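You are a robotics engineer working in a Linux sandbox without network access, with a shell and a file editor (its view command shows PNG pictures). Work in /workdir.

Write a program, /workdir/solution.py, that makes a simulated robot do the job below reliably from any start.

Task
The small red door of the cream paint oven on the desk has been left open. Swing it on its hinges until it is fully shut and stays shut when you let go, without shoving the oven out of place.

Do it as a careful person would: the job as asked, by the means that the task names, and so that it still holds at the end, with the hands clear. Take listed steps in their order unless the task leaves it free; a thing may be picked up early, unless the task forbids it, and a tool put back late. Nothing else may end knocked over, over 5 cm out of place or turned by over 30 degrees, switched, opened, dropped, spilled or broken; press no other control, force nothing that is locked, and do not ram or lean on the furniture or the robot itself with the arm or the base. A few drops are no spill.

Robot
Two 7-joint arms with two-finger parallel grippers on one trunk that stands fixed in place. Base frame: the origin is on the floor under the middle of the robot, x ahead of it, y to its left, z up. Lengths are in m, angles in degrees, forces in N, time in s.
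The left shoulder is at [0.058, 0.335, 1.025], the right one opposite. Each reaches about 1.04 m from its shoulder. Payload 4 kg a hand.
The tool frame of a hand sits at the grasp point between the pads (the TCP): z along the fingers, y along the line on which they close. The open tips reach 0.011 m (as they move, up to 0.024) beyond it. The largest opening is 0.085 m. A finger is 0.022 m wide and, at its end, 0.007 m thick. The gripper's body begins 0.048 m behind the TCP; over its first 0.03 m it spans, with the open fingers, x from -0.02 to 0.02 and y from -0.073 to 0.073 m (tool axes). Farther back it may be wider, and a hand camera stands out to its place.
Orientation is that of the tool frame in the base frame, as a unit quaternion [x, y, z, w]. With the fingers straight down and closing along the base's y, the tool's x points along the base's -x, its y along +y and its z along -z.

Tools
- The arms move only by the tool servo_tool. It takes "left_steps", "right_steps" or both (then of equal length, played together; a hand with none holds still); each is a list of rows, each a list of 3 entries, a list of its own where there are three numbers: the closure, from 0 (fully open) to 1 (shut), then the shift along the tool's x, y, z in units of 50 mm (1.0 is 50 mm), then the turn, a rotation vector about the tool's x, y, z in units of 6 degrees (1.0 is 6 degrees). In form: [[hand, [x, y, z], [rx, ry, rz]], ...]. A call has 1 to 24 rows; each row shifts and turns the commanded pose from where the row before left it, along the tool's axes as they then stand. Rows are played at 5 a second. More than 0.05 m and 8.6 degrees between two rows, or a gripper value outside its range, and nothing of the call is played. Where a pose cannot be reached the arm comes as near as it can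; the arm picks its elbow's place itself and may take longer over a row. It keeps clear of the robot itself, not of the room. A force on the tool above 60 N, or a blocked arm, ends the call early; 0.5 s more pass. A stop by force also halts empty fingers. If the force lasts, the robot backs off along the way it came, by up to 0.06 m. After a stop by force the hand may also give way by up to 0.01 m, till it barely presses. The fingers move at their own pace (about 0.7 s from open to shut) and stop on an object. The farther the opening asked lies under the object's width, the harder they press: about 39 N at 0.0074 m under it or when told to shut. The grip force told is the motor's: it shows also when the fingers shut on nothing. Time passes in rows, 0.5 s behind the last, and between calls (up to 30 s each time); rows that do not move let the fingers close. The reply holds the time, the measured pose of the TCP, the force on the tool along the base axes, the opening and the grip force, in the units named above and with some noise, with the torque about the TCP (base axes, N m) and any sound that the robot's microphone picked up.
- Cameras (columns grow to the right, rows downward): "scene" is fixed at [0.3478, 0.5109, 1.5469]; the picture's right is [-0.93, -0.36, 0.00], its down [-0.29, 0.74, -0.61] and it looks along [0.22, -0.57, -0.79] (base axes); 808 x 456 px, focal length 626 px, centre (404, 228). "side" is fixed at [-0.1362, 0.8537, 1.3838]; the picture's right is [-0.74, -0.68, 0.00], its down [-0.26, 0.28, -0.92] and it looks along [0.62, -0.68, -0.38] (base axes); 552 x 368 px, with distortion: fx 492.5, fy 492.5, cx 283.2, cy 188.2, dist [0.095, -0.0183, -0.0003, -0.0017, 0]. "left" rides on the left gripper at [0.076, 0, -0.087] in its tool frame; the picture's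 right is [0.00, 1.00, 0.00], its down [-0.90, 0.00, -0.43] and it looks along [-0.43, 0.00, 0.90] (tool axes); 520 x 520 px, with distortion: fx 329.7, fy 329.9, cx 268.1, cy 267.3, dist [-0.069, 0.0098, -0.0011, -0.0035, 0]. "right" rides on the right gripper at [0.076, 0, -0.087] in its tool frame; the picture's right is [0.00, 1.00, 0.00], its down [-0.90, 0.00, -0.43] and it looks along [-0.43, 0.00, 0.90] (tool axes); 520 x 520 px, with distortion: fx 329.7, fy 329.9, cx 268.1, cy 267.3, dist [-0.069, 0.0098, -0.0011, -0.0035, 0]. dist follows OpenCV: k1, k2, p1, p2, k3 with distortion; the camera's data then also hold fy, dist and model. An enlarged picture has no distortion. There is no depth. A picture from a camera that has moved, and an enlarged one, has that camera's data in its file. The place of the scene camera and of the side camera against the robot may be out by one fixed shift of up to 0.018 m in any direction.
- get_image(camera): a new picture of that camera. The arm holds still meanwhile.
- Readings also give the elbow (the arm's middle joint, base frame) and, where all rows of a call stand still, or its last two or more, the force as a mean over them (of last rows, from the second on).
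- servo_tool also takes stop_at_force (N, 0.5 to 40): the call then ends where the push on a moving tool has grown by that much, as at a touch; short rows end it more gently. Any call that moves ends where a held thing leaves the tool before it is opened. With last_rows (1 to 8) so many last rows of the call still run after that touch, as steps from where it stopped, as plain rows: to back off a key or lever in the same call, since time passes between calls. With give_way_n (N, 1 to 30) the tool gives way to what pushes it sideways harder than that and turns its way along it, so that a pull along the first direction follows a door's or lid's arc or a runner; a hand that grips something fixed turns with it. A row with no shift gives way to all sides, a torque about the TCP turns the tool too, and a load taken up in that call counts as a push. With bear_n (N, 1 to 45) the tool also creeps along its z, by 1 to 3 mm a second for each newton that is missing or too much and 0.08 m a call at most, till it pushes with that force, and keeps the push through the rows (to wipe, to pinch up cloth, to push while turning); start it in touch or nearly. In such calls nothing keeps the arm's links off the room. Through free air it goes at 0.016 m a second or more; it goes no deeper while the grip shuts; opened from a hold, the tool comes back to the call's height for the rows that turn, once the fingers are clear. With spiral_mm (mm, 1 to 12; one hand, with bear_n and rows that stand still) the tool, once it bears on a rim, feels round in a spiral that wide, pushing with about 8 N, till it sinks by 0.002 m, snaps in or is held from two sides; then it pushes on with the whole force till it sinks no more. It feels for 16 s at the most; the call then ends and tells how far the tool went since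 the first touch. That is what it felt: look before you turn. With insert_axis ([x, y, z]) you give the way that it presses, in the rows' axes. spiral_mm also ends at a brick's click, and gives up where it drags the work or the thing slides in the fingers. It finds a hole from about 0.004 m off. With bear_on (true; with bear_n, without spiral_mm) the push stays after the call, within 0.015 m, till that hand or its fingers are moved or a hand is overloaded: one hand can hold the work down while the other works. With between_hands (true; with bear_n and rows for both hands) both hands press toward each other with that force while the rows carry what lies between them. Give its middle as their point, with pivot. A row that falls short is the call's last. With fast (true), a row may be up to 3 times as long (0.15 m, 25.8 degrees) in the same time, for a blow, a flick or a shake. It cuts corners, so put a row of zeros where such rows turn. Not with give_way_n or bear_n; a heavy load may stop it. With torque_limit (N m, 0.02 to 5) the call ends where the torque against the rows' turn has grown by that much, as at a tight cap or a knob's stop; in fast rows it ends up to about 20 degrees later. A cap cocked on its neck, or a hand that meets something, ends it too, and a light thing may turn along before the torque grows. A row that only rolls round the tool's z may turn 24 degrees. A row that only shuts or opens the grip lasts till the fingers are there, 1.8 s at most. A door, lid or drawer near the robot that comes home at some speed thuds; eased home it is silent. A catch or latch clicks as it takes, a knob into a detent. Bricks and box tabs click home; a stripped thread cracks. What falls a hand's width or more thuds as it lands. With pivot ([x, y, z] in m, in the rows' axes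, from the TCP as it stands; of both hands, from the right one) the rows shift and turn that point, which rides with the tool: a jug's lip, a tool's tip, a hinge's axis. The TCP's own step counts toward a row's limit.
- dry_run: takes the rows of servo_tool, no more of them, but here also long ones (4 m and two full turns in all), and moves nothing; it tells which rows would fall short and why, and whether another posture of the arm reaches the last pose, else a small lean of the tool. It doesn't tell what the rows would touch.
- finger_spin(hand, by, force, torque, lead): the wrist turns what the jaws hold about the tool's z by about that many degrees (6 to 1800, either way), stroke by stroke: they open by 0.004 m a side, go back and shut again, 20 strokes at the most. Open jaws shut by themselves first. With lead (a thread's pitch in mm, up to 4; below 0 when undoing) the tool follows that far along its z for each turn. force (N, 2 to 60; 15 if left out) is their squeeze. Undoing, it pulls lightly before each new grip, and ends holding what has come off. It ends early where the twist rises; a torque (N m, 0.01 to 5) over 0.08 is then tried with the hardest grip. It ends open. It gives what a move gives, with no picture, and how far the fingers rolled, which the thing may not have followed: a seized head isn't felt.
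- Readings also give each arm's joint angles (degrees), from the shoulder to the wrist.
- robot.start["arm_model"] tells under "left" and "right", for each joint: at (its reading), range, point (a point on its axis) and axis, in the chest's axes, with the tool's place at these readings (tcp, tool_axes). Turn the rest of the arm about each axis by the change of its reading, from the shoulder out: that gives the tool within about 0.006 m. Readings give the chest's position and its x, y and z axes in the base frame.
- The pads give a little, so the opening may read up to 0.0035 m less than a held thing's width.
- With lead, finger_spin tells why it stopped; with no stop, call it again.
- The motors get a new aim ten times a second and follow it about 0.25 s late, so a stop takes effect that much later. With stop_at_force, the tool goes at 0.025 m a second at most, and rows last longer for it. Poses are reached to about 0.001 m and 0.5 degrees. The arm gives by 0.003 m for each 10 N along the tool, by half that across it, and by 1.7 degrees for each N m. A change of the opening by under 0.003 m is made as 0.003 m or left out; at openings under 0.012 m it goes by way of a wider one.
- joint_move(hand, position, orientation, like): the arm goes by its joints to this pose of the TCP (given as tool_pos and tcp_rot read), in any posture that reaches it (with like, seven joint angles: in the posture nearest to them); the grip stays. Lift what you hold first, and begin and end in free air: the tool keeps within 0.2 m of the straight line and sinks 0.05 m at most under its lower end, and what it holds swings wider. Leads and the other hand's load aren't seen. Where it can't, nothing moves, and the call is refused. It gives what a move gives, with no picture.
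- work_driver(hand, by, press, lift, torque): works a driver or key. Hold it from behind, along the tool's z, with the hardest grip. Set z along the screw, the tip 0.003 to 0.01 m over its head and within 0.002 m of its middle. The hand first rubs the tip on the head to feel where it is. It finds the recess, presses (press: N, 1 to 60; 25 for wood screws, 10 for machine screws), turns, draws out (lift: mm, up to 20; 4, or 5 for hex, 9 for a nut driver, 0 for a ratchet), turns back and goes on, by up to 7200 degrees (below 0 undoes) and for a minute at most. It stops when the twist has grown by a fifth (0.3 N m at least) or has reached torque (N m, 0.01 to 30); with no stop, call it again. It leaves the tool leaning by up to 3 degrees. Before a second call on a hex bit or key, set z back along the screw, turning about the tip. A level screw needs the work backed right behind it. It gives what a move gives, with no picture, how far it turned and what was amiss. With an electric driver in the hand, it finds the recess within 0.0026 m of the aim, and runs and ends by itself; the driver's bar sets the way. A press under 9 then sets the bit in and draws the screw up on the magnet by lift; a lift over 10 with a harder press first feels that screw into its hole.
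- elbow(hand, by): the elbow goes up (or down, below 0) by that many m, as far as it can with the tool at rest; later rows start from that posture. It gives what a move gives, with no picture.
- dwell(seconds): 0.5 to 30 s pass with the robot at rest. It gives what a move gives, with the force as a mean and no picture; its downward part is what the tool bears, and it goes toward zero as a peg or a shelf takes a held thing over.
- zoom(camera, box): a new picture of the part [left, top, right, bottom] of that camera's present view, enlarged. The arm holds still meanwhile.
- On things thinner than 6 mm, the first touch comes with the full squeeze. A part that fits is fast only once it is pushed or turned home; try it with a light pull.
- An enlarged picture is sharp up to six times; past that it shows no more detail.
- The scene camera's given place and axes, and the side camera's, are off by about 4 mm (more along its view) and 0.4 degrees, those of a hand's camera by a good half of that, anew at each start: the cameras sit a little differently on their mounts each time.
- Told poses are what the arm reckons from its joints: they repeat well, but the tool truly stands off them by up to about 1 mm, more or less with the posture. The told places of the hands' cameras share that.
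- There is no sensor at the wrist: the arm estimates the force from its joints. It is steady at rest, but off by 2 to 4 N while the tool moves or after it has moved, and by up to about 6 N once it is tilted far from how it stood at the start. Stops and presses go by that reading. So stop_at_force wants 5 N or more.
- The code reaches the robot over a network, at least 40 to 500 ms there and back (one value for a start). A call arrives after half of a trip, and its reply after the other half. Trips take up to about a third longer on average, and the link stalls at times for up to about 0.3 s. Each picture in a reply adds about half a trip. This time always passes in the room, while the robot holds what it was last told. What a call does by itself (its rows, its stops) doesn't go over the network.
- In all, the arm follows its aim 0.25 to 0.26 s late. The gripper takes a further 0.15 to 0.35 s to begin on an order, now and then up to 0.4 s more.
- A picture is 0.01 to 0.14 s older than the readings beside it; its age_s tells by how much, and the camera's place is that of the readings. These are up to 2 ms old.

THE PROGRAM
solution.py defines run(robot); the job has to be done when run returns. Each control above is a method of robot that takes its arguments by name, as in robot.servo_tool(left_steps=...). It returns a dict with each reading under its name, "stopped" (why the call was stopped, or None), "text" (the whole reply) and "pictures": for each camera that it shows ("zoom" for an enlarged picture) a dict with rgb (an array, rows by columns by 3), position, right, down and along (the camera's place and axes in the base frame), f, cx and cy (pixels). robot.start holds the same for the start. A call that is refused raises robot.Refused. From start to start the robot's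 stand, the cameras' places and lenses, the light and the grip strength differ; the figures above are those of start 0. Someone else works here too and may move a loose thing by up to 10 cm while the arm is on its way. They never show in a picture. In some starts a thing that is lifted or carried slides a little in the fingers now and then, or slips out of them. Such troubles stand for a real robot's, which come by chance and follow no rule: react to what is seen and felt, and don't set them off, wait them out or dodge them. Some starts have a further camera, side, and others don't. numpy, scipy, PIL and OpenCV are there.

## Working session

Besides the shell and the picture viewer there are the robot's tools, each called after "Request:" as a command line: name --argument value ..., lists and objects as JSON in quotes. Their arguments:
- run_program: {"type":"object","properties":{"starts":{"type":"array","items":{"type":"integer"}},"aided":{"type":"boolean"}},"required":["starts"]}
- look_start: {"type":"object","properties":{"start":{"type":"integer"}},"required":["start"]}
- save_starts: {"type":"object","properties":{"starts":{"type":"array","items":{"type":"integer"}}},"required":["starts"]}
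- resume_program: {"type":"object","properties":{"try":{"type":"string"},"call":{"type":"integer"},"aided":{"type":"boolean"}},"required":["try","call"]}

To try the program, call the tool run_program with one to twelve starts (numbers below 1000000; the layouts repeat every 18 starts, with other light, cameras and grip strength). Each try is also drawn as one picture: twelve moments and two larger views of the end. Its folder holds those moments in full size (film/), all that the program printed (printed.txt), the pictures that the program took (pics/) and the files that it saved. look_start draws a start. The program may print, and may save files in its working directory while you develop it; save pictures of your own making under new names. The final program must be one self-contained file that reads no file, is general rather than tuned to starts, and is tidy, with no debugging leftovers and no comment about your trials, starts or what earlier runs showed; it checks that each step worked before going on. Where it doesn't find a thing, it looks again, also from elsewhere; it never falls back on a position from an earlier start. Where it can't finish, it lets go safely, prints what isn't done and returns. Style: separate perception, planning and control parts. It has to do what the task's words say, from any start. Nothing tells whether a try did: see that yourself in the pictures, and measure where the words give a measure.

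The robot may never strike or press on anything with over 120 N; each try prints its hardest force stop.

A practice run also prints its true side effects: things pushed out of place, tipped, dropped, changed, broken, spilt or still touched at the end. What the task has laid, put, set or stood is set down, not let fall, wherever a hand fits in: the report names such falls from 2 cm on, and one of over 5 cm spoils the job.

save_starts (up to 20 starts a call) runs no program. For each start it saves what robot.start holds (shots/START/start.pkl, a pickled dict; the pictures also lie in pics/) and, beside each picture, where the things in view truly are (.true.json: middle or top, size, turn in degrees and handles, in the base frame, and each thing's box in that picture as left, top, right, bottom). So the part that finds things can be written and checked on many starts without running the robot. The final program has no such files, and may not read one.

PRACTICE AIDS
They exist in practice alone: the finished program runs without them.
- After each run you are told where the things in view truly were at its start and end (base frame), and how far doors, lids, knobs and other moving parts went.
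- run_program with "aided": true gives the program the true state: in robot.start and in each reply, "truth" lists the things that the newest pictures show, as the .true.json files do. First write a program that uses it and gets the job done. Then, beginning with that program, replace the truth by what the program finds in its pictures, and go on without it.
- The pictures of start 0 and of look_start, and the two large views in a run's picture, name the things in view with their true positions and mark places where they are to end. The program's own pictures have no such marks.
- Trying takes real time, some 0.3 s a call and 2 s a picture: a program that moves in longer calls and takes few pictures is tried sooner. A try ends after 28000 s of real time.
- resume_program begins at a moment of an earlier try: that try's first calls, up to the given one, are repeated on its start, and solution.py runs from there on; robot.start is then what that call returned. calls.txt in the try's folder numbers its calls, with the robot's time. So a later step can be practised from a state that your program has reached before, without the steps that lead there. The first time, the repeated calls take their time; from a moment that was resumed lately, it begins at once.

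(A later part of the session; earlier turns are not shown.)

Request:
run_program --starts '[1008,2035,3062,4089,5116,6143,7170,8197,9224]'

```text
start 1008: the program ran to its end; ended at 74 s after 19 calls; force stops 0; side effects: none; picture: runs/009_start1008/film.png
truly, at the start (base frame, m): oven door middle [0.579, 0.206, 0.824], turned to 80.0 degrees (shut 0.0, open 110.0); seventh left small parts cabinet drawer middle [0.417, -0.352, 1.051], slid to 0.0 (shut 0.0, open 0.125); bottom left small parts cabinet drawer middle [0.417, -0.352, 1.015], slid to 0.0 (shut 0.0, open 0.125); sixth left small parts cabinet drawer middle [0.417, -0.352, 1.088], slid to 0.0 (shut 0.0, open 0.125); repair card middle [0.495, 0.311, 0.74], turned 35.0 degrees; fifth left small parts cabinet drawer middle [0.417, -0.352, 1.124], slid to 0.0 (shut 0.0, open 0.125); ink pad middle [0.608, 0.431, 0.748], turned -45.0 degrees; fourth left small parts cabinet drawer middle [0.417, -0.352, 1.161], slid to 0.0 (shut 0.0, open 0.125); test key of the track tester middle [0.55, 0.529, 0.762], slid to -0.0 (shut 0.0, open 0.002); third left small parts cabinet drawer middle [0.417, -0.352, 1.197], slid to 0.0 (shut 0.0, open 0.125); second left small parts cabinet drawer middle [0.417, -0.352, 1.234], slid to 0.0 (shut 0.0, open 0.125); rubber stamp middle [0.679, 0.523, 0.779], turned -45.0 degrees; track tester middle [0.52, 0.59, 0.756], turned -45.0 degrees; seventh second small parts cabinet drawer middle [0.348, -0.421, 1.051], slid to 0.0 (shut 0.0, open 0.125); bottom second small parts cabinet drawer middle [0.348, -0.421, 1.015], slid to 0.0 (shut 0.0, open 0.125); sixth second small parts cabinet drawer middle [0.348, -0.421, 1.088], slid to 0.0 (shut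 0.0, open 0.125)
truly, at the end (base frame, m): oven door middle [0.747, 0.22, 0.824], turned to 0.0 degrees (shut 0.0, open 110.0); seventh left small parts cabinet drawer middle [0.417, -0.352, 1.051], slid to 0.0 (shut 0.0, open 0.125); bottom left small parts cabinet drawer middle [0.417, -0.352, 1.015], slid to 0.0 (shut 0.0, open 0.125); sixth left small parts cabinet drawer middle [0.417, -0.352, 1.088], slid to 0.0 (shut 0.0, open 0.125); fifth left small parts cabinet drawer middle [0.417, -0.352, 1.124], slid to 0.0 (shut 0.0, open 0.125); fourth left small parts cabinet drawer middle [0.417, -0.352, 1.161], slid to 0.0 (shut 0.0, open 0.125); third left small parts cabinet drawer middle [0.417, -0.352, 1.197], slid to 0.0 (shut 0.0, open 0.125); second left small parts cabinet drawer middle [0.417, -0.352, 1.234], slid to 0.0 (shut 0.0, open 0.125); seventh second small parts cabinet drawer middle [0.348, -0.421, 1.051], slid to 0.0 (shut 0.0, open 0.125); bottom second small parts cabinet drawer middle [0.348, -0.421, 1.015], slid to 0.0 (shut 0.0, open 0.125); sixth second small parts cabinet drawer middle [0.348, -0.421, 1.088], slid to 0.0 (shut 0.0, open 0.125); top left small parts cabinet drawer middle [0.417, -0.352, 1.27], slid to 0.0 (shut 0.0, open 0.125); fifth second small parts cabinet drawer middle [0.348, -0.421, 1.124], slid to 0.0 (shut 0.0, open 0.125); fourth second small parts cabinet drawer middle [0.348, -0.421, 1.161], slid to 0.0 (shut 0.0, open 0.125); third second small parts cabinet drawer middle [0.348, -0.421, 1.197], slid to 0.0 (shut 0.0, open 0.125); brass sheet middle [0.651, 0.113, 0.741], turned -45.0 degrees
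truly, parts that move: oven door turns from 0 (shut) to 110 (open) degrees: 80 at the start, -0 to 80 on the way, 0 at the end; seventh left small parts cabinet drawer slides from 0 (shut) to 125 (open) mm: 0 at the start, 0 to 0 on the way, 0 at the end; bottom left small parts cabinet drawer slides from 0 (shut) to 125 (open) mm: 0 at the start, 0 to 0 on the way, 0 at the end; sixth left small parts cabinet drawer slides from 0 (shut) to 125 (open) mm: 0 at the start, 0 to 0 on the way, 0 at the end; fifth left small parts cabinet drawer slides from 0 (shut) to 125 (open) mm: 0 at the start, 0 to 0 on the way, 0 at the end; fourth left small parts cabinet drawer slides from 0 (shut) to 125 (open) mm: 0 at the start, 0 to 0 on the way, 0 at the end; test key of the track tester slides from 0 (shut) to 2 (open) mm: -0 at the start, -0 to -0 on the way, -0 at the end; third left small parts cabinet drawer slides from 0 (shut) to 125 (open) mm: 0 at the start, 0 to 0 on the way, 0 at the end
The door is shut (measured opening -0.4 degrees) and the hand is clear.

start 2035: the program ran to its end; ended at 71 s after 19 calls; force stops 0; side effects: none; picture: runs/009_start2035/film.png
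truly, at the start (base frame, m): oven door middle [0.65, 0.277, 0.824], turned to 80.0 degrees (shut 0.0, open 110.0); bottom left small parts cabinet drawer middle [0.488, -0.282, 1.015], slid to 0.0 (shut 0.0, open 0.125); seventh left small parts cabinet drawer middle [0.488, -0.282, 1.051], slid to 0.0 (shut 0.0, open 0.125); repair card middle [0.566, 0.382, 0.74], turned 35.0 degrees; fifth left small parts cabinet drawer middle [0.488, -0.282, 1.124], slid to 0.0 (shut 0.0, open 0.125); fourth left small parts cabinet drawer middle [0.488, -0.282, 1.161], slid to 0.0 (shut 0.0, open 0.125); bottom second small parts cabinet drawer middle [0.419, -0.35, 1.015], slid to 0.0 (shut 0.0, open 0.125); seventh second small parts cabinet drawer middle [0.419, -0.35, 1.051], slid to 0.0 (shut 0.0, open 0.125); third left small parts cabinet drawer middle [0.488, -0.282, 1.197], slid to 0.0 (shut 0.0, open 0.125); sixth second small parts cabinet drawer middle [0.419, -0.35, 1.088], slid to 0.0 (shut 0.0, open 0.125); ink pad middle [0.678, 0.502, 0.748], turned -45.0 degrees; fifth second small parts cabinet drawer middle [0.419, -0.35, 1.124], slid to 0.0 (shut 0.0, open 0.125); second left small parts cabinet drawer middle [0.488, -0.282, 1.234], slid to 0.0 (shut 0.0, open 0.125); fourth second small parts cabinet drawer middle [0.419, -0.35, 1.161], slid to 0.0 (shut 0.0, open 0.125); test key of the track tester middle [0.621, 0.6, 0.762], slid to -0.0 (shut 0.0, open 0.002); brass sheet middle [0.721, 0.184, 0.741], turned -45.0 degrees
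truly, at the end (base frame, m): oven door middle [0.817, 0.291, 0.824], turned to 0.0 degrees (shut 0.0, open 110.0); bottom left small parts cabinet drawer middle [0.488, -0.282, 1.015], slid to 0.0 (shut 0.0, open 0.125); seventh left small parts cabinet drawer middle [0.488, -0.282, 1.051], slid to 0.0 (shut 0.0, open 0.125); fifth left small parts cabinet drawer middle [0.488, -0.282, 1.124], slid to 0.0 (shut 0.0, open 0.125); fourth left small parts cabinet drawer middle [0.488, -0.282, 1.161], slid to 0.0 (shut 0.0, open 0.125); bottom second small parts cabinet drawer middle [0.419, -0.35, 1.015], slid to 0.0 (shut 0.0, open 0.125); seventh second small parts cabinet drawer middle [0.419, -0.35, 1.051], slid to 0.0 (shut 0.0, open 0.125); third left small parts cabinet drawer middle [0.488, -0.282, 1.197], slid to 0.0 (shut 0.0, open 0.125); sixth second small parts cabinet drawer middle [0.419, -0.35, 1.088], slid to 0.0 (shut 0.0, open 0.125); fifth second small parts cabinet drawer middle [0.419, -0.35, 1.124], slid to 0.0 (shut 0.0, open 0.125); second left small parts cabinet drawer middle [0.488, -0.282, 1.234], slid to 0.0 (shut 0.0, open 0.125); fourth second small parts cabinet drawer middle [0.419, -0.35, 1.161], slid to 0.0 (shut 0.0, open 0.125); third second small parts cabinet drawer middle [0.419, -0.35, 1.197], slid to 0.0 (shut 0.0, open 0.125); brass sheet middle [0.721, 0.184, 0.741], turned -45.0 degrees; bottom third small parts cabinet drawer middle [0.35, -0.419, 1.015], slid to 0.0 (shut 0.0, open 0.125); second second small parts cabinet drawer middle [0.419, -0.35, 1.234], slid to 0.0 (shut 0.0, open 0.125)
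truly, parts that move: oven door turns from 0 (shut) to 110 (open) degrees: 80 at the start, -0 to 80 on the way, 0 at the end; bottom left small parts cabinet drawer slides from 0 (shut) to 125 (open) mm: 0 at the start, 0 to 0 on the way, 0 at the end; seventh left small parts cabinet drawer slides from 0 (shut) to 125 (open) mm: 0 at the start, 0 to 0 on the way, 0 at the end; fifth left small parts cabinet drawer slides from 0 (shut) to 125 (open) mm: 0 at the start, 0 to 0 on the way, 0 at the end; fourth left small parts cabinet drawer slides from 0 (shut) to 125 (open) mm: 0 at the start, 0 to 0 on the way, 0 at the end; bottom second small parts cabinet drawer slides from 0 (shut) to 125 (open) mm: 0 at the start, 0 to 0 on the way, 0 at the end; seventh second small parts cabinet drawer slides from 0 (shut) to 125 (open) mm: 0 at the start, 0 to 0 on the way, 0 at the end; third left small parts cabinet drawer slides from 0 (shut) to 125 (open) mm: 0 at the start, 0 to 0 on the way, 0 at the end
The door is shut (measured opening -0.3 degrees) and the hand is clear.

start 3062: the program ran to its end; ended at 68 s after 19 calls; force stops 0; side effects: none; picture: runs/009_start3062/film.png
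truly, at the start (base frame, m): oven door middle [0.65, 0.206, 0.824], turned to 80.0 degrees (shut 0.0, open 110.0); bottom left small parts cabinet drawer middle [0.488, -0.352, 1.015], slid to 0.0 (shut 0.0, open 0.125); seventh left small parts cabinet drawer middle [0.488, -0.352, 1.051], slid to 0.0 (shut 0.0, open 0.125); sixth left small parts cabinet drawer middle [0.488, -0.352, 1.088], slid to 0.0 (shut 0.0, open 0.125); fifth left small parts cabinet drawer middle [0.488, -0.352, 1.124], slid to 0.0 (shut 0.0, open 0.125); fourth left small parts cabinet drawer middle [0.488, -0.352, 1.161], slid to 0.0 (shut 0.0, open 0.125); repair card middle [0.566, 0.311, 0.74], turned 35.0 degrees; third left small parts cabinet drawer middle [0.488, -0.352, 1.197], slid to 0.0 (shut 0.0, open 0.125); bottom second small parts cabinet drawer middle [0.419, -0.421, 1.015], slid to 0.0 (shut 0.0, open 0.125); seventh second small parts cabinet drawer middle [0.419, -0.421, 1.051], slid to 0.0 (shut 0.0, open 0.125); sixth second small parts cabinet drawer middle [0.419, -0.421, 1.088], slid to 0.0 (shut 0.0, open 0.125); fifth second small parts cabinet drawer middle [0.419, -0.421, 1.124], slid to 0.0 (shut 0.0, open 0.125); fourth second small parts cabinet drawer middle [0.419, -0.421, 1.161], slid to 0.0 (shut 0.0, open 0.125); third second small parts cabinet drawer middle [0.419, -0.421, 1.197], slid to 0.0 (shut 0.0, open 0.125); ink pad middle [0.678, 0.431, 0.748], turned -45.0 degrees; brass sheet middle [0.721, 0.113, 0.741], turned -45.0 degrees
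truly, at the end (base frame, m): oven door middle [0.817, 0.22, 0.824], turned to 0.0 degrees (shut 0.0, open 110.0); bottom left small parts cabinet drawer middle [0.488, -0.352, 1.015], slid to 0.0 (shut 0.0, open 0.125); seventh left small parts cabinet drawer middle [0.488, -0.352, 1.051], slid to 0.0 (shut 0.0, open 0.125); sixth left small parts cabinet drawer middle [0.488, -0.352, 1.088], slid to 0.0 (shut 0.0, open 0.125); fifth left small parts cabinet drawer middle [0.488, -0.352, 1.124], slid to 0.0 (shut 0.0, open 0.125); fourth left small parts cabinet drawer middle [0.488, -0.352, 1.161], slid to 0.0 (shut 0.0, open 0.125); third left small parts cabinet drawer middle [0.488, -0.352, 1.197], slid to 0.0 (shut 0.0, open 0.125); bottom second small parts cabinet drawer middle [0.419, -0.421, 1.015], slid to 0.0 (shut 0.0, open 0.125); seventh second small parts cabinet drawer middle [0.419, -0.421, 1.051], slid to 0.0 (shut 0.0, open 0.125); sixth second small parts cabinet drawer middle [0.419, -0.421, 1.088], slid to 0.0 (shut 0.0, open 0.125); fifth second small parts cabinet drawer middle [0.419, -0.421, 1.124], slid to 0.0 (shut 0.0, open 0.125); fourth second small parts cabinet drawer middle [0.419, -0.421, 1.161], slid to 0.0 (shut 0.0, open 0.125); third second small parts cabinet drawer middle [0.419, -0.421, 1.197], slid to 0.0 (shut 0.0, open 0.125); brass sheet middle [0.721, 0.113, 0.741], turned -45.0 degrees; bottom third small parts cabinet drawer middle [0.351, -0.489, 1.015], slid to 0.0 (shut 0.0, open 0.125); seventh third small parts cabinet drawer middle [0.351, -0.489, 1.051], slid to 0.0 (shut 0.0, open 0.125)
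truly, parts that move: oven door turns from 0 (shut) to 110 (open) degrees: 80 at the start, -0 to 80 on the way, 0 at the end; bottom left small parts cabinet drawer slides from 0 (shut) to 125 (open) mm: 0 at the start, 0 to 0 on the way, 0 at the end; seventh left small parts cabinet drawer slides from 0 (shut) to 125 (open) mm: 0 at the start, 0 to 0 on the way, 0 at the end; sixth left small parts cabinet drawer slides from 0 (shut) to 125 (open) mm: 0 at the start, 0 to 0 on the way, 0 at the end; fifth left small parts cabinet drawer slides from 0 (shut) to 125 (open) mm: 0 at the start, 0 to 0 on the way, 0 at the end; fourth left small parts cabinet drawer slides from 0 (shut) to 125 (open) mm: 0 at the start, 0 to 0 on the way, 0 at the end; third left small parts cabinet drawer slides from 0 (shut) to 125 (open) mm: 0 at the start, 0 to 0 on the way, 0 at the end; bottom second small parts cabinet drawer slides from 0 (shut) to 125 (open) mm: 0 at the start, 0 to 0 on the way, 0 at the end
The door is shut (measured opening -0.2 degrees) and the hand is clear.

start 4089: the program ran to its end; ended at 66 s after 18 calls; force stops 0; side effects: none; picture: runs/009_start4089/film.png
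truly, at the start (base frame, m): oven door middle [0.615, 0.171, 0.824], turned to 80.0 degrees (shut 0.0, open 110.0); bottom left small parts cabinet drawer middle [0.452, -0.388, 1.015], slid to 0.0 (shut 0.0, open 0.125); seventh left small parts cabinet drawer middle [0.452, -0.388, 1.051], slid to 0.0 (shut 0.0, open 0.125); sixth left small parts cabinet drawer middle [0.452, -0.388, 1.088], slid to 0.0 (shut 0.0, open 0.125); repair card middle [0.53, 0.276, 0.74], turned 35.0 degrees; ink pad middle [0.643, 0.396, 0.748], turned -45.0 degrees; fifth left small parts cabinet drawer middle [0.452, -0.388, 1.124], slid to 0.0 (shut 0.0, open 0.125); test key of the track tester middle [0.585, 0.494, 0.762], slid to -0.0 (shut 0.0, open 0.002); fourth left small parts cabinet drawer middle [0.452, -0.388, 1.161], slid to 0.0 (shut 0.0, open 0.125); track tester middle [0.555, 0.555, 0.756], turned -45.0 degrees; rubber stamp middle [0.714, 0.488, 0.779], turned -45.0 degrees; bottom second small parts cabinet drawer middle [0.384, -0.456, 1.015], slid to 0.0 (shut 0.0, open 0.125); pin vice middle [0.785, 0.515, 0.803], turned -45.0 degrees; brass sheet middle [0.686, 0.078, 0.741], turned -45.0 degrees; fibreglass brush middle [0.813, 0.518, 0.803], turned -45.0 degrees; pen pot middle [0.799, 0.517, 0.789], turned -45.0 degrees
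truly, at the end (base frame, m): oven door middle [0.782, 0.185, 0.824], turned to 0.0 degrees (shut 0.0, open 110.0); bottom left small parts cabinet drawer middle [0.452, -0.388, 1.015], slid to 0.0 (shut 0.0, open 0.125); seventh left small parts cabinet drawer middle [0.452, -0.388, 1.051], slid to 0.0 (shut 0.0, open 0.125); sixth left small parts cabinet drawer middle [0.452, -0.388, 1.088], slid to 0.0 (shut 0.0, open 0.125); fifth left small parts cabinet drawer middle [0.452, -0.388, 1.124], slid to 0.0 (shut 0.0, open 0.125); fourth left small parts cabinet drawer middle [0.452, -0.388, 1.161], slid to 0.0 (shut 0.0, open 0.125); bottom second small parts cabinet drawer middle [0.384, -0.456, 1.015], slid to 0.0 (shut 0.0, open 0.125); brass sheet middle [0.686, 0.078, 0.741], turned -45.0 degrees; repair card middle [0.53, 0.276, 0.74], turned 35.0 degrees; paint oven middle [0.871, 0.235, 0.822], turned -45.0 degrees; oven dial middle [0.89, 0.073, 0.802], turned to 0.0 degrees (shut 0.0, open 120.0); ink pad middle [0.643, 0.396, 0.748], turned -45.0 degrees
truly, parts that move: oven door turns from 0 (shut) to 110 (open) degrees: 80 at the start, -0 to 80 on the way, 0 at the end; bottom left small parts cabinet drawer slides from 0 (shut) to 125 (open) mm: 0 at the start, 0 to 0 on the way, 0 at the end; seventh left small parts cabinet drawer slides from 0 (shut) to 125 (open) mm: 0 at the start, 0 to 0 on the way, 0 at the end; sixth left small parts cabinet drawer slides from 0 (shut) to 125 (open) mm: 0 at the start, 0 to 0 on the way, 0 at the end; fifth left small parts cabinet drawer slides from 0 (shut) to 125 (open) mm: 0 at the start, 0 to 0 on the way, 0 at the end; test key of the track tester slides from 0 (shut) to 2 (open) mm: -0 at the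 start, -0 to -0 on the way, -0 at the end; fourth left small parts cabinet drawer slides from 0 (shut) to 125 (open) mm: 0 at the start, 0 to 0 on the way, 0 at the end; bottom second small parts cabinet drawer slides from 0 (shut) to 125 (open) mm: 0 at the start, 0 to 0 on the way, 0 at the end
The door is shut (measured opening -0.4 degrees) and the hand is clear.

start 5116: the program ran to its end; ended at 65 s after 18 calls; force stops 0; side effects: none; picture: runs/009_start5116/film.png
truly, at the start (base frame, m): oven door middle [0.579, 0.206, 0.824], turned to 80.0 degrees (shut 0.0, open 110.0); bottom left small parts cabinet drawer middle [0.417, -0.352, 1.015], slid to 0.0 (shut 0.0, open 0.125); repair card middle [0.495, 0.311, 0.74], turned 35.0 degrees; ink pad middle [0.608, 0.431, 0.748], turned -45.0 degrees; second second small parts cabinet drawer middle [0.348, -0.421, 1.234], slid to 0.0 (shut 0.0, open 0.125); test key of the track tester middle [0.55, 0.529, 0.762], slid to -0.0 (shut 0.0, open 0.002); top second small parts cabinet drawer middle [0.348, -0.421, 1.27], slid to 0.0 (shut 0.0, open 0.125); brass sheet middle [0.65, 0.113, 0.741], turned -45.0 degrees; seventh third small parts cabinet drawer middle [0.28, -0.49, 1.051], slid to 0.0 (shut 0.0, open 0.125); sixth third small parts cabinet drawer middle [0.28, -0.49, 1.088], slid to 0.0 (shut 0.0, open 0.125); bottom third small parts cabinet drawer middle [0.28, -0.49, 1.015], slid to 0.0 (shut 0.0, open 0.125); rubber stamp middle [0.679, 0.524, 0.779], turned -45.0 degrees; track tester middle [0.519, 0.591, 0.756], turned -45.0 degrees; fifth third small parts cabinet drawer middle [0.28, -0.49, 1.124], slid to 0.0 (shut 0.0, open 0.125); fourth third small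 parts cabinet drawer middle [0.28, -0.49, 1.161], slid to 0.0 (shut 0.0, open 0.125)
truly, at the end (base frame, m): oven door middle [0.746, 0.22, 0.824], turned to 0.0 degrees (shut 0.0, open 110.0); bottom left small parts cabinet drawer middle [0.417, -0.352, 1.015], slid to 0.0 (shut 0.0, open 0.125); brass sheet middle [0.65, 0.113, 0.741], turned -45.0 degrees; second second small parts cabinet drawer middle [0.348, -0.421, 1.234], slid to 0.0 (shut 0.0, open 0.125); repair card middle [0.495, 0.311, 0.74], turned 35.0 degrees; paint oven middle [0.836, 0.271, 0.822], turned -45.0 degrees; top second small parts cabinet drawer middle [0.348, -0.421, 1.27], slid to 0.0 (shut 0.0, open 0.125); oven dial middle [0.855, 0.108, 0.802], turned to 0.0 degrees (shut 0.0, open 120.0); ink pad middle [0.608, 0.431, 0.748], turned -45.0 degrees; seventh third small parts cabinet drawer middle [0.28, -0.49, 1.051], slid to 0.0 (shut 0.0, open 0.125); sixth third small parts cabinet drawer middle [0.28, -0.49, 1.088], slid to 0.0 (shut 0.0, open 0.125); bottom third small parts cabinet drawer middle [0.28, -0.49, 1.015], slid to 0.0 (shut 0.0, open 0.125); fifth third small parts cabinet drawer middle [0.28, -0.49, 1.124], slid to 0.0 (shut 0.0, open 0.125); fourth third small parts cabinet drawer middle [0.28, -0.49, 1.161], slid to 0.0 (shut 0.0, open 0.125)
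truly, parts that move: oven door turns from 0 (shut) to 110 (open) degrees: 80 at the start, -0 to 80 on the way, 0 at the end; bottom left small parts cabinet drawer slides from 0 (shut) to 125 (open) mm: 0 at the start, 0 to 0 on the way, 0 at the end; second second small parts cabinet drawer slides from 0 (shut) to 125 (open) mm: 0 at the start, 0 to 0 on the way, 0 at the end; test key of the track tester slides from 0 (shut) to 2 (open) mm: -0 at the start, -0 to -0 on the way, -0 at the end; top second small parts cabinet drawer slides from 0 (shut) to 125 (open) mm: 0 at the start, 0 to 0 on the way, 0 at the end; seventh third small parts cabinet drawer slides from 0 (shut) to 125 (open) mm: 0 at the start, 0 to 0 on the way, 0 at the end; sixth third small parts cabinet drawer slides from 0 (shut) to 125 (open) mm: 0 at the start, 0 to 0 on the way, 0 at the end; bottom third small parts cabinet drawer slides from 0 (shut) to 125 (open) mm: 0 at the start, 0 to 0 on the way, 0 at the end
The door is shut (measured opening -0.3 degrees) and the hand is clear.

start 6143: the program ran to its end; ended at 72 s after 18 calls; force stops 0; side effects: none; picture: runs/009_start6143/film.png
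truly, at the start (base frame, m): oven door middle [0.65, 0.277, 0.824], turned to 80.0 degrees (shut 0.0, open 110.0); seventh left small parts cabinet drawer middle [0.488, -0.282, 1.051], slid to 0.0 (shut 0.0, open 0.125); bottom left small parts cabinet drawer middle [0.488, -0.282, 1.015], slid to 0.0 (shut 0.0, open 0.125); sixth left small parts cabinet drawer middle [0.488, -0.282, 1.088], slid to 0.0 (shut 0.0, open 0.125); fifth left small parts cabinet drawer middle [0.488, -0.282, 1.124], slid to 0.0 (shut 0.0, open 0.125); fourth left small parts cabinet drawer middle [0.488, -0.282, 1.161], slid to 0.0 (shut 0.0, open 0.125); third left small parts cabinet drawer middle [0.488, -0.282, 1.197], slid to 0.0 (shut 0.0, open 0.125); seventh second small parts cabinet drawer middle [0.419, -0.35, 1.051], slid to 0.0 (shut 0.0, open 0.125); bottom second small parts cabinet drawer middle [0.419, -0.35, 1.015], slid to 0.0 (shut 0.0, open 0.125); sixth second small parts cabinet drawer middle [0.419, -0.35, 1.088], slid to 0.0 (shut 0.0, open 0.125); fifth second small parts cabinet drawer middle [0.419, -0.35, 1.124], slid to 0.0 (shut 0.0, open 0.125); fourth second small parts cabinet drawer middle [0.419, -0.35, 1.161], slid to 0.0 (shut 0.0, open 0.125); third second small parts cabinet drawer middle [0.419, -0.35, 1.197], slid to 0.0 (shut 0.0, open 0.125); second second small parts cabinet drawer middle [0.419, -0.35, 1.234], slid to 0.0 (shut 0.0, open 0.125); repair card middle [0.566, 0.382, 0.74], turned 35.0 degrees; seventh third small parts cabinet drawer middle [0.35, -0.419, 1.051], slid to 0.0 (shut 0.0, open 0.125)
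truly, at the end (base frame, m): oven door middle [0.817, 0.291, 0.824], turned to 0.0 degrees (shut 0.0, open 110.0); seventh left small parts cabinet drawer middle [0.488, -0.282, 1.051], slid to 0.0 (shut 0.0, open 0.125); bottom left small parts cabinet drawer middle [0.488, -0.282, 1.015], slid to 0.0 (shut 0.0, open 0.125); sixth left small parts cabinet drawer middle [0.488, -0.282, 1.088], slid to 0.0 (shut 0.0, open 0.125); fifth left small parts cabinet drawer middle [0.488, -0.282, 1.124], slid to 0.0 (shut 0.0, open 0.125); fourth left small parts cabinet drawer middle [0.488, -0.282, 1.161], slid to 0.0 (shut 0.0, open 0.125); third left small parts cabinet drawer middle [0.488, -0.282, 1.197], slid to 0.0 (shut 0.0, open 0.125); seventh second small parts cabinet drawer middle [0.419, -0.35, 1.051], slid to 0.0 (shut 0.0, open 0.125); bottom second small parts cabinet drawer middle [0.419, -0.35, 1.015], slid to 0.0 (shut 0.0, open 0.125); sixth second small parts cabinet drawer middle [0.419, -0.35, 1.088], slid to 0.0 (shut 0.0, open 0.125); fifth second small parts cabinet drawer middle [0.419, -0.35, 1.124], slid to 0.0 (shut 0.0, open 0.125); fourth second small parts cabinet drawer middle [0.419, -0.35, 1.161], slid to 0.0 (shut 0.0, open 0.125); third second small parts cabinet drawer middle [0.419, -0.35, 1.197], slid to 0.0 (shut 0.0, open 0.125); second second small parts cabinet drawer middle [0.419, -0.35, 1.234], slid to 0.0 (shut 0.0, open 0.125); seventh third small parts cabinet drawer middle [0.35, -0.419, 1.051], slid to 0.0 (shut 0.0, open 0.125); bottom third small parts cabinet drawer middle [0.35, -0.419, 1.015], slid to 0.0 (shut 0.0, open 0.125)
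truly, parts that move: oven door turns from 0 (shut) to 110 (open) degrees: 80 at the start, -0 to 80 on the way, 0 at the end; seventh left small parts cabinet drawer slides from 0 (shut) to 125 (open) mm: 0 at the start, 0 to 0 on the way, 0 at the end; bottom left small parts cabinet drawer slides from 0 (shut) to 125 (open) mm: 0 at the start, 0 to 0 on the way, 0 at the end; sixth left small parts cabinet drawer slides from 0 (shut) to 125 (open) mm: 0 at the start, 0 to 0 on the way, 0 at the end; fifth left small parts cabinet drawer slides from 0 (shut) to 125 (open) mm: 0 at the start, 0 to 0 on the way, 0 at the end; fourth left small parts cabinet drawer slides from 0 (shut) to 125 (open) mm: 0 at the start, 0 to 0 on the way, 0 at the end; third left small parts cabinet drawer slides from 0 (shut) to 125 (open) mm: 0 at the start, 0 to 0 on the way, 0 at the end; seventh second small parts cabinet drawer slides from 0 (shut) to 125 (open) mm: 0 at the start, 0 to 0 on the way, 0 at the end
The door is shut (measured opening -0.1 degrees) and the hand is clear.

start 7170: the program ran to its end; ended at 66 s after 18 calls; force stops 0; side effects: none; picture: runs/009_start7170/film.png
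truly, at the start (base frame, m): oven door middle [0.65, 0.206, 0.824], turned to 80.0 degrees (shut 0.0, open 110.0); bottom left small parts cabinet drawer middle [0.488, -0.352, 1.015], slid to 0.0 (shut 0.0, open 0.125); seventh left small parts cabinet drawer middle [0.488, -0.352, 1.051], slid to 0.0 (shut 0.0, open 0.125); sixth left small parts cabinet drawer middle [0.488, -0.352, 1.088], slid to 0.0 (shut 0.0, open 0.125); repair card middle [0.566, 0.311, 0.74], turned 35.0 degrees; bottom second small parts cabinet drawer middle [0.419, -0.421, 1.015], slid to 0.0 (shut 0.0, open 0.125); seventh second small parts cabinet drawer middle [0.419, -0.421, 1.051], slid to 0.0 (shut 0.0, open 0.125); top left small parts cabinet drawer middle [0.488, -0.352, 1.27], slid to 0.0 (shut 0.0, open 0.125); ink pad middle [0.679, 0.431, 0.748], turned -45.0 degrees; brass sheet middle [0.721, 0.113, 0.741], turned -45.0 degrees; test key of the track tester middle [0.621, 0.529, 0.762], slid to -0.0 (shut 0.0, open 0.002); bottom third small parts cabinet drawer middle [0.35, -0.49, 1.015], slid to 0.0 (shut 0.0, open 0.125); seventh third small parts cabinet drawer middle [0.35, -0.49, 1.051], slid to 0.0 (shut 0.0, open 0.125); track tester middle [0.59, 0.59, 0.756], turned -45.0 degrees
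truly, at the end (base frame, m): oven door middle [0.817, 0.22, 0.824], turned to 0.0 degrees (shut 0.0, open 110.0); bottom left small parts cabinet drawer middle [0.488, -0.352, 1.015], slid to 0.0 (shut 0.0, open 0.125); seventh left small parts cabinet drawer middle [0.488, -0.352, 1.051], slid to 0.0 (shut 0.0, open 0.125); sixth left small parts cabinet drawer middle [0.488, -0.352, 1.088], slid to 0.0 (shut 0.0, open 0.125); bottom second small parts cabinet drawer middle [0.419, -0.421, 1.015], slid to 0.0 (shut 0.0, open 0.125); seventh second small parts cabinet drawer middle [0.419, -0.421, 1.051], slid to 0.0 (shut 0.0, open 0.125); top left small parts cabinet drawer middle [0.488, -0.352, 1.27], slid to 0.0 (shut 0.0, open 0.125); brass sheet middle [0.721, 0.113, 0.741], turned -45.0 degrees; repair card middle [0.566, 0.311, 0.74], turned 35.0 degrees; paint oven middle [0.907, 0.27, 0.822], turned -45.0 degrees; bottom third small parts cabinet drawer middle [0.35, -0.49, 1.015], slid to 0.0 (shut 0.0, open 0.125); oven dial middle [0.925, 0.108, 0.802], turned to 0.0 degrees (shut 0.0, open 120.0); seventh third small parts cabinet drawer middle [0.35, -0.49, 1.051], slid to 0.0 (shut 0.0, open 0.125); ink pad middle [0.679, 0.431, 0.748], turned -45.0 degrees
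truly, parts that move: oven door turns from 0 (shut) to 110 (open) degrees: 80 at the start, -0 to 80 on the way, 0 at the end; bottom left small parts cabinet drawer slides from 0 (shut) to 125 (open) mm: 0 at the start, 0 to 0 on the way, 0 at the end; seventh left small parts cabinet drawer slides from 0 (shut) to 125 (open) mm: 0 at the start, 0 to 0 on the way, 0 at the end; sixth left small parts cabinet drawer slides from 0 (shut) to 125 (open) mm: 0 at the start, 0 to 0 on the way, 0 at the end; bottom second small parts cabinet drawer slides from 0 (shut) to 125 (open) mm: 0 at the start, 0 to 0 on the way, 0 at the end; seventh second small parts cabinet drawer slides from 0 (shut) to 125 (open) mm: 0 at the start, 0 to 0 on the way, 0 at the end; top left small parts cabinet drawer slides from 0 (shut) to 125 (open) mm: 0 at the start, 0 to 0 on the way, 0 at the end; test key of the track tester slides from 0 (shut) to 2 (open) mm: -0 at the start, -0 to -0 on the way, -0 at the end
The door is shut (measured opening -0.2 degrees) and the hand is clear.

start 8197: the program ran to its end; ended at 72 s after 18 calls; force stops 0; side effects: none; picture: runs/009_start8197/film.png
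truly, at the start (base frame, m): oven door middle [0.615, 0.171, 0.824], turned to 80.0 degrees (shut 0.0, open 110.0); bottom left small parts cabinet drawer middle [0.452, -0.388, 1.015], slid to 0.0 (shut 0.0, open 0.125); seventh left small parts cabinet drawer middle [0.452, -0.388, 1.051], slid to 0.0 (shut 0.0, open 0.125); sixth left small parts cabinet drawer middle [0.452, -0.388, 1.088], slid to 0.0 (shut 0.0, open 0.125); fifth left small parts cabinet drawer middle [0.452, -0.388, 1.124], slid to 0.0 (shut 0.0, open 0.125); fourth left small parts cabinet drawer middle [0.452, -0.388, 1.161], slid to 0.0 (shut 0.0, open 0.125); third left small parts cabinet drawer middle [0.452, -0.388, 1.197], slid to 0.0 (shut 0.0, open 0.125); repair card middle [0.53, 0.276, 0.74], turned 35.0 degrees; ink pad middle [0.643, 0.396, 0.748], turned -45.0 degrees; test key of the track tester middle [0.585, 0.494, 0.762], slid to -0.0 (shut 0.0, open 0.002); bottom second small parts cabinet drawer middle [0.384, -0.456, 1.015], slid to 0.0 (shut 0.0, open 0.125); seventh second small parts cabinet drawer middle [0.384, -0.456, 1.051], slid to 0.0 (shut 0.0, open 0.125); sixth second small parts cabinet drawer middle [0.384, -0.456, 1.088], slid to 0.0 (shut 0.0, open 0.125); fifth second small parts cabinet drawer middle [0.384, -0.456, 1.124], slid to 0.0 (shut 0.0, open 0.125); track tester middle [0.555, 0.555, 0.756], turned -45.0 degrees; fourth second small parts cabinet drawer middle [0.384, -0.456, 1.161], slid to 0.0 (shut 0.0, open 0.125)
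truly, at the end (base frame, m): oven door middle [0.782, 0.185, 0.824], turned to 0.0 degrees (shut 0.0, open 110.0); bottom left small parts cabinet drawer middle [0.452, -0.388, 1.015], slid to 0.0 (shut 0.0, open 0.125); seventh left small parts cabinet drawer middle [0.452, -0.388, 1.051], slid to 0.0 (shut 0.0, open 0.125); sixth left small parts cabinet drawer middle [0.452, -0.388, 1.088], slid to 0.0 (shut 0.0, open 0.125); fifth left small parts cabinet drawer middle [0.452, -0.388, 1.124], slid to 0.0 (shut 0.0, open 0.125); fourth left small parts cabinet drawer middle [0.452, -0.388, 1.161], slid to 0.0 (shut 0.0, open 0.125); third left small parts cabinet drawer middle [0.452, -0.388, 1.197], slid to 0.0 (shut 0.0, open 0.125); bottom second small parts cabinet drawer middle [0.384, -0.456, 1.015], slid to 0.0 (shut 0.0, open 0.125); seventh second small parts cabinet drawer middle [0.384, -0.456, 1.051], slid to 0.0 (shut 0.0, open 0.125); sixth second small parts cabinet drawer middle [0.384, -0.456, 1.088], slid to 0.0 (shut 0.0, open 0.125); fifth second small parts cabinet drawer middle [0.384, -0.456, 1.124], slid to 0.0 (shut 0.0, open 0.125); fourth second small parts cabinet drawer middle [0.384, -0.456, 1.161], slid to 0.0 (shut 0.0, open 0.125); third second small parts cabinet drawer middle [0.384, -0.456, 1.197], slid to 0.0 (shut 0.0, open 0.125); brass sheet middle [0.686, 0.078, 0.741], turned -45.0 degrees; repair card middle [0.53, 0.276, 0.74], turned 35.0 degrees; paint oven middle [0.871, 0.235, 0.822], turned -45.0 degrees
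truly, parts that move: oven door turns from 0 (shut) to 110 (open) degrees: 80 at the start, -0 to 80 on the way, 0 at the end; bottom left small parts cabinet drawer slides from 0 (shut) to 125 (open) mm: 0 at the start, 0 to 0 on the way, 0 at the end; seventh left small parts cabinet drawer slides from 0 (shut) to 125 (open) mm: 0 at the start, 0 to 0 on the way, 0 at the end; sixth left small parts cabinet drawer slides from 0 (shut) to 125 (open) mm: 0 at the start, 0 to 0 on the way, 0 at the end; fifth left small parts cabinet drawer slides from 0 (shut) to 125 (open) mm: 0 at the start, 0 to 0 on the way, 0 at the end; fourth left small parts cabinet drawer slides from 0 (shut) to 125 (open) mm: 0 at the start, 0 to 0 on the way, 0 at the end; third left small parts cabinet drawer slides from 0 (shut) to 125 (open) mm: 0 at the start, 0 to 0 on the way, 0 at the end; test key of the track tester slides from 0 (shut) to 2 (open) mm: -0 at the start, -0 to -0 on the way, -0 at the end
The door is shut (measured opening -0.2 degrees) and the hand is clear.

start 9224: the program ran to its end; ended at 75 s after 18 calls; force stops 0; side effects: none; picture: runs/009_start9224/film.png
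truly, at the start (base frame, m): oven door middle [0.579, 0.206, 0.824], turned to 80.0 degrees (shut 0.0, open 110.0); bottom left small parts cabinet drawer middle [0.417, -0.352, 1.015], slid to 0.0 (shut 0.0, open 0.125); seventh left small parts cabinet drawer middle [0.417, -0.352, 1.051], slid to 0.0 (shut 0.0, open 0.125); sixth left small parts cabinet drawer middle [0.417, -0.352, 1.088], slid to 0.0 (shut 0.0, open 0.125); fifth left small parts cabinet drawer middle [0.417, -0.352, 1.124], slid to 0.0 (shut 0.0, open 0.125); ink pad middle [0.608, 0.431, 0.748], turned -45.0 degrees; fourth left small parts cabinet drawer middle [0.417, -0.352, 1.161], slid to 0.0 (shut 0.0, open 0.125); test key of the track tester middle [0.55, 0.529, 0.762], slid to -0.0 (shut 0.0, open 0.002); rubber stamp middle [0.679, 0.523, 0.779], turned -45.0 degrees; repair card middle [0.495, 0.311, 0.74], turned 35.0 degrees; third left small parts cabinet drawer middle [0.417, -0.352, 1.197], slid to 0.0 (shut 0.0, open 0.125); bottom second small parts cabinet drawer middle [0.348, -0.421, 1.015], slid to 0.0 (shut 0.0, open 0.125); seventh second small parts cabinet drawer middle [0.348, -0.421, 1.051], slid to 0.0 (shut 0.0, open 0.125); track tester middle [0.52, 0.59, 0.756], turned -45.0 degrees; pin vice middle [0.75, 0.55, 0.803], turned -45.0 degrees; sixth second small parts cabinet drawer middle [0.348, -0.421, 1.088], slid to 0.0 (shut 0.0, open 0.125)
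truly, at the end (base frame, m): oven door middle [0.747, 0.22, 0.824], turned to 0.0 degrees (shut 0.0, open 110.0); bottom left small parts cabinet drawer middle [0.417, -0.352, 1.015], slid to 0.0 (shut 0.0, open 0.125); seventh left small parts cabinet drawer middle [0.417, -0.352, 1.051], slid to 0.0 (shut 0.0, open 0.125); sixth left small parts cabinet drawer middle [0.417, -0.352, 1.088], slid to 0.0 (shut 0.0, open 0.125); fifth left small parts cabinet drawer middle [0.417, -0.352, 1.124], slid to 0.0 (shut 0.0, open 0.125); fourth left small parts cabinet drawer middle [0.417, -0.352, 1.161], slid to 0.0 (shut 0.0, open 0.125); third left small parts cabinet drawer middle [0.417, -0.352, 1.197], slid to 0.0 (shut 0.0, open 0.125); bottom second small parts cabinet drawer middle [0.348, -0.421, 1.015], slid to 0.0 (shut 0.0, open 0.125); seventh second small parts cabinet drawer middle [0.348, -0.421, 1.051], slid to 0.0 (shut 0.0, open 0.125); sixth second small parts cabinet drawer middle [0.348, -0.421, 1.088], slid to 0.0 (shut 0.0, open 0.125); fifth second small parts cabinet drawer middle [0.348, -0.421, 1.124], slid to 0.0 (shut 0.0, open 0.125); fourth second small parts cabinet drawer middle [0.348, -0.421, 1.161], slid to 0.0 (shut 0.0, open 0.125); third second small parts cabinet drawer middle [0.348, -0.421, 1.197], slid to 0.0 (shut 0.0, open 0.125); brass sheet middle [0.651, 0.113, 0.741], turned -45.0 degrees; second second small parts cabinet drawer middle [0.348, -0.421, 1.234], slid to 0.0 (shut 0.0, open 0.125); repair card middle [0.495, 0.311, 0.74], turned 35.0 degrees
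truly, parts that move: oven door turns from 0 (shut) to 110 (open) degrees: 80 at the start, -0 to 80 on the way, 0 at the end; bottom left small parts cabinet drawer slides from 0 (shut) to 125 (open) mm: 0 at the start, 0 to 0 on the way, 0 at the end; seventh left small parts cabinet drawer slides from 0 (shut) to 125 (open) mm: 0 at the start, 0 to 0 on the way, 0 at the end; sixth left small parts cabinet drawer slides from 0 (shut) to 125 (open) mm: 0 at the start, 0 to 0 on the way, 0 at the end; fifth left small parts cabinet drawer slides from 0 (shut) to 125 (open) mm: 0 at the start, 0 to 0 on the way, 0 at the end; fourth left small parts cabinet drawer slides from 0 (shut) to 125 (open) mm: 0 at the start, 0 to 0 on the way, 0 at the end; test key of the track tester slides from 0 (shut) to 2 (open) mm: -0 at the start, -0 to -0 on the way, -0 at the end; third left small parts cabinet drawer slides from 0 (shut) to 125 (open) mm: 0 at the start, 0 to 0 on the way, 0 at the end
The door is shut (measured opening -0.3 degrees) and the hand is clear.
```

```bash
cd /workdir && cat runs/009_start1008/calls.txt | tr '\n' ';'; echo; python3 - <<'EOF'
import glob,numpy as np
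from PIL import Image, ImageDraw
ims=[]
for d in sorted(glob.glob('runs/009_*')):
    f=sorted(glob.glob(d+'/pics/*_left.png'))[-1]
    im=Image.open(f).convert('RGB').crop((60,40,460,340)); ImageDraw.Draw(im).text((4,4),d[5:],fill=(255,255,0)); ims.append(im)
W=Image.new('RGB',(1200,900))
for i,im in enumerate(ims): W.paste(im,(i%3*400,i//3*300))
W.save('dev/end009.png')
print([n%18 for n in (10251,21070,32195,43302,54409,65516,76623,87730,98837)])
EOF
```

```text
1 3.0 s servo_tool;2 3.9 s servo_tool;3 16.0 s joint_move;4 16.2 s get_image;5 24.4 s joint_move;6 24.5 s get_image;7 31.0 s joint_move;8 32.8 s servo_tool;9 33.0 s get_image;10 38.6 s servo_tool;11 48.6 s servo_tool;12 51.6 s servo_tool;13 55.5 s servo_tool;14 59.2 s servo_tool;15 60.9 s servo_tool;16 66.7 s joint_move;17 66.8 s get_image;18 74.0 s joint_move;19 74.1 s get_image;
[9, 10, 11, 12, 13, 14, 15, 16, 17]
```

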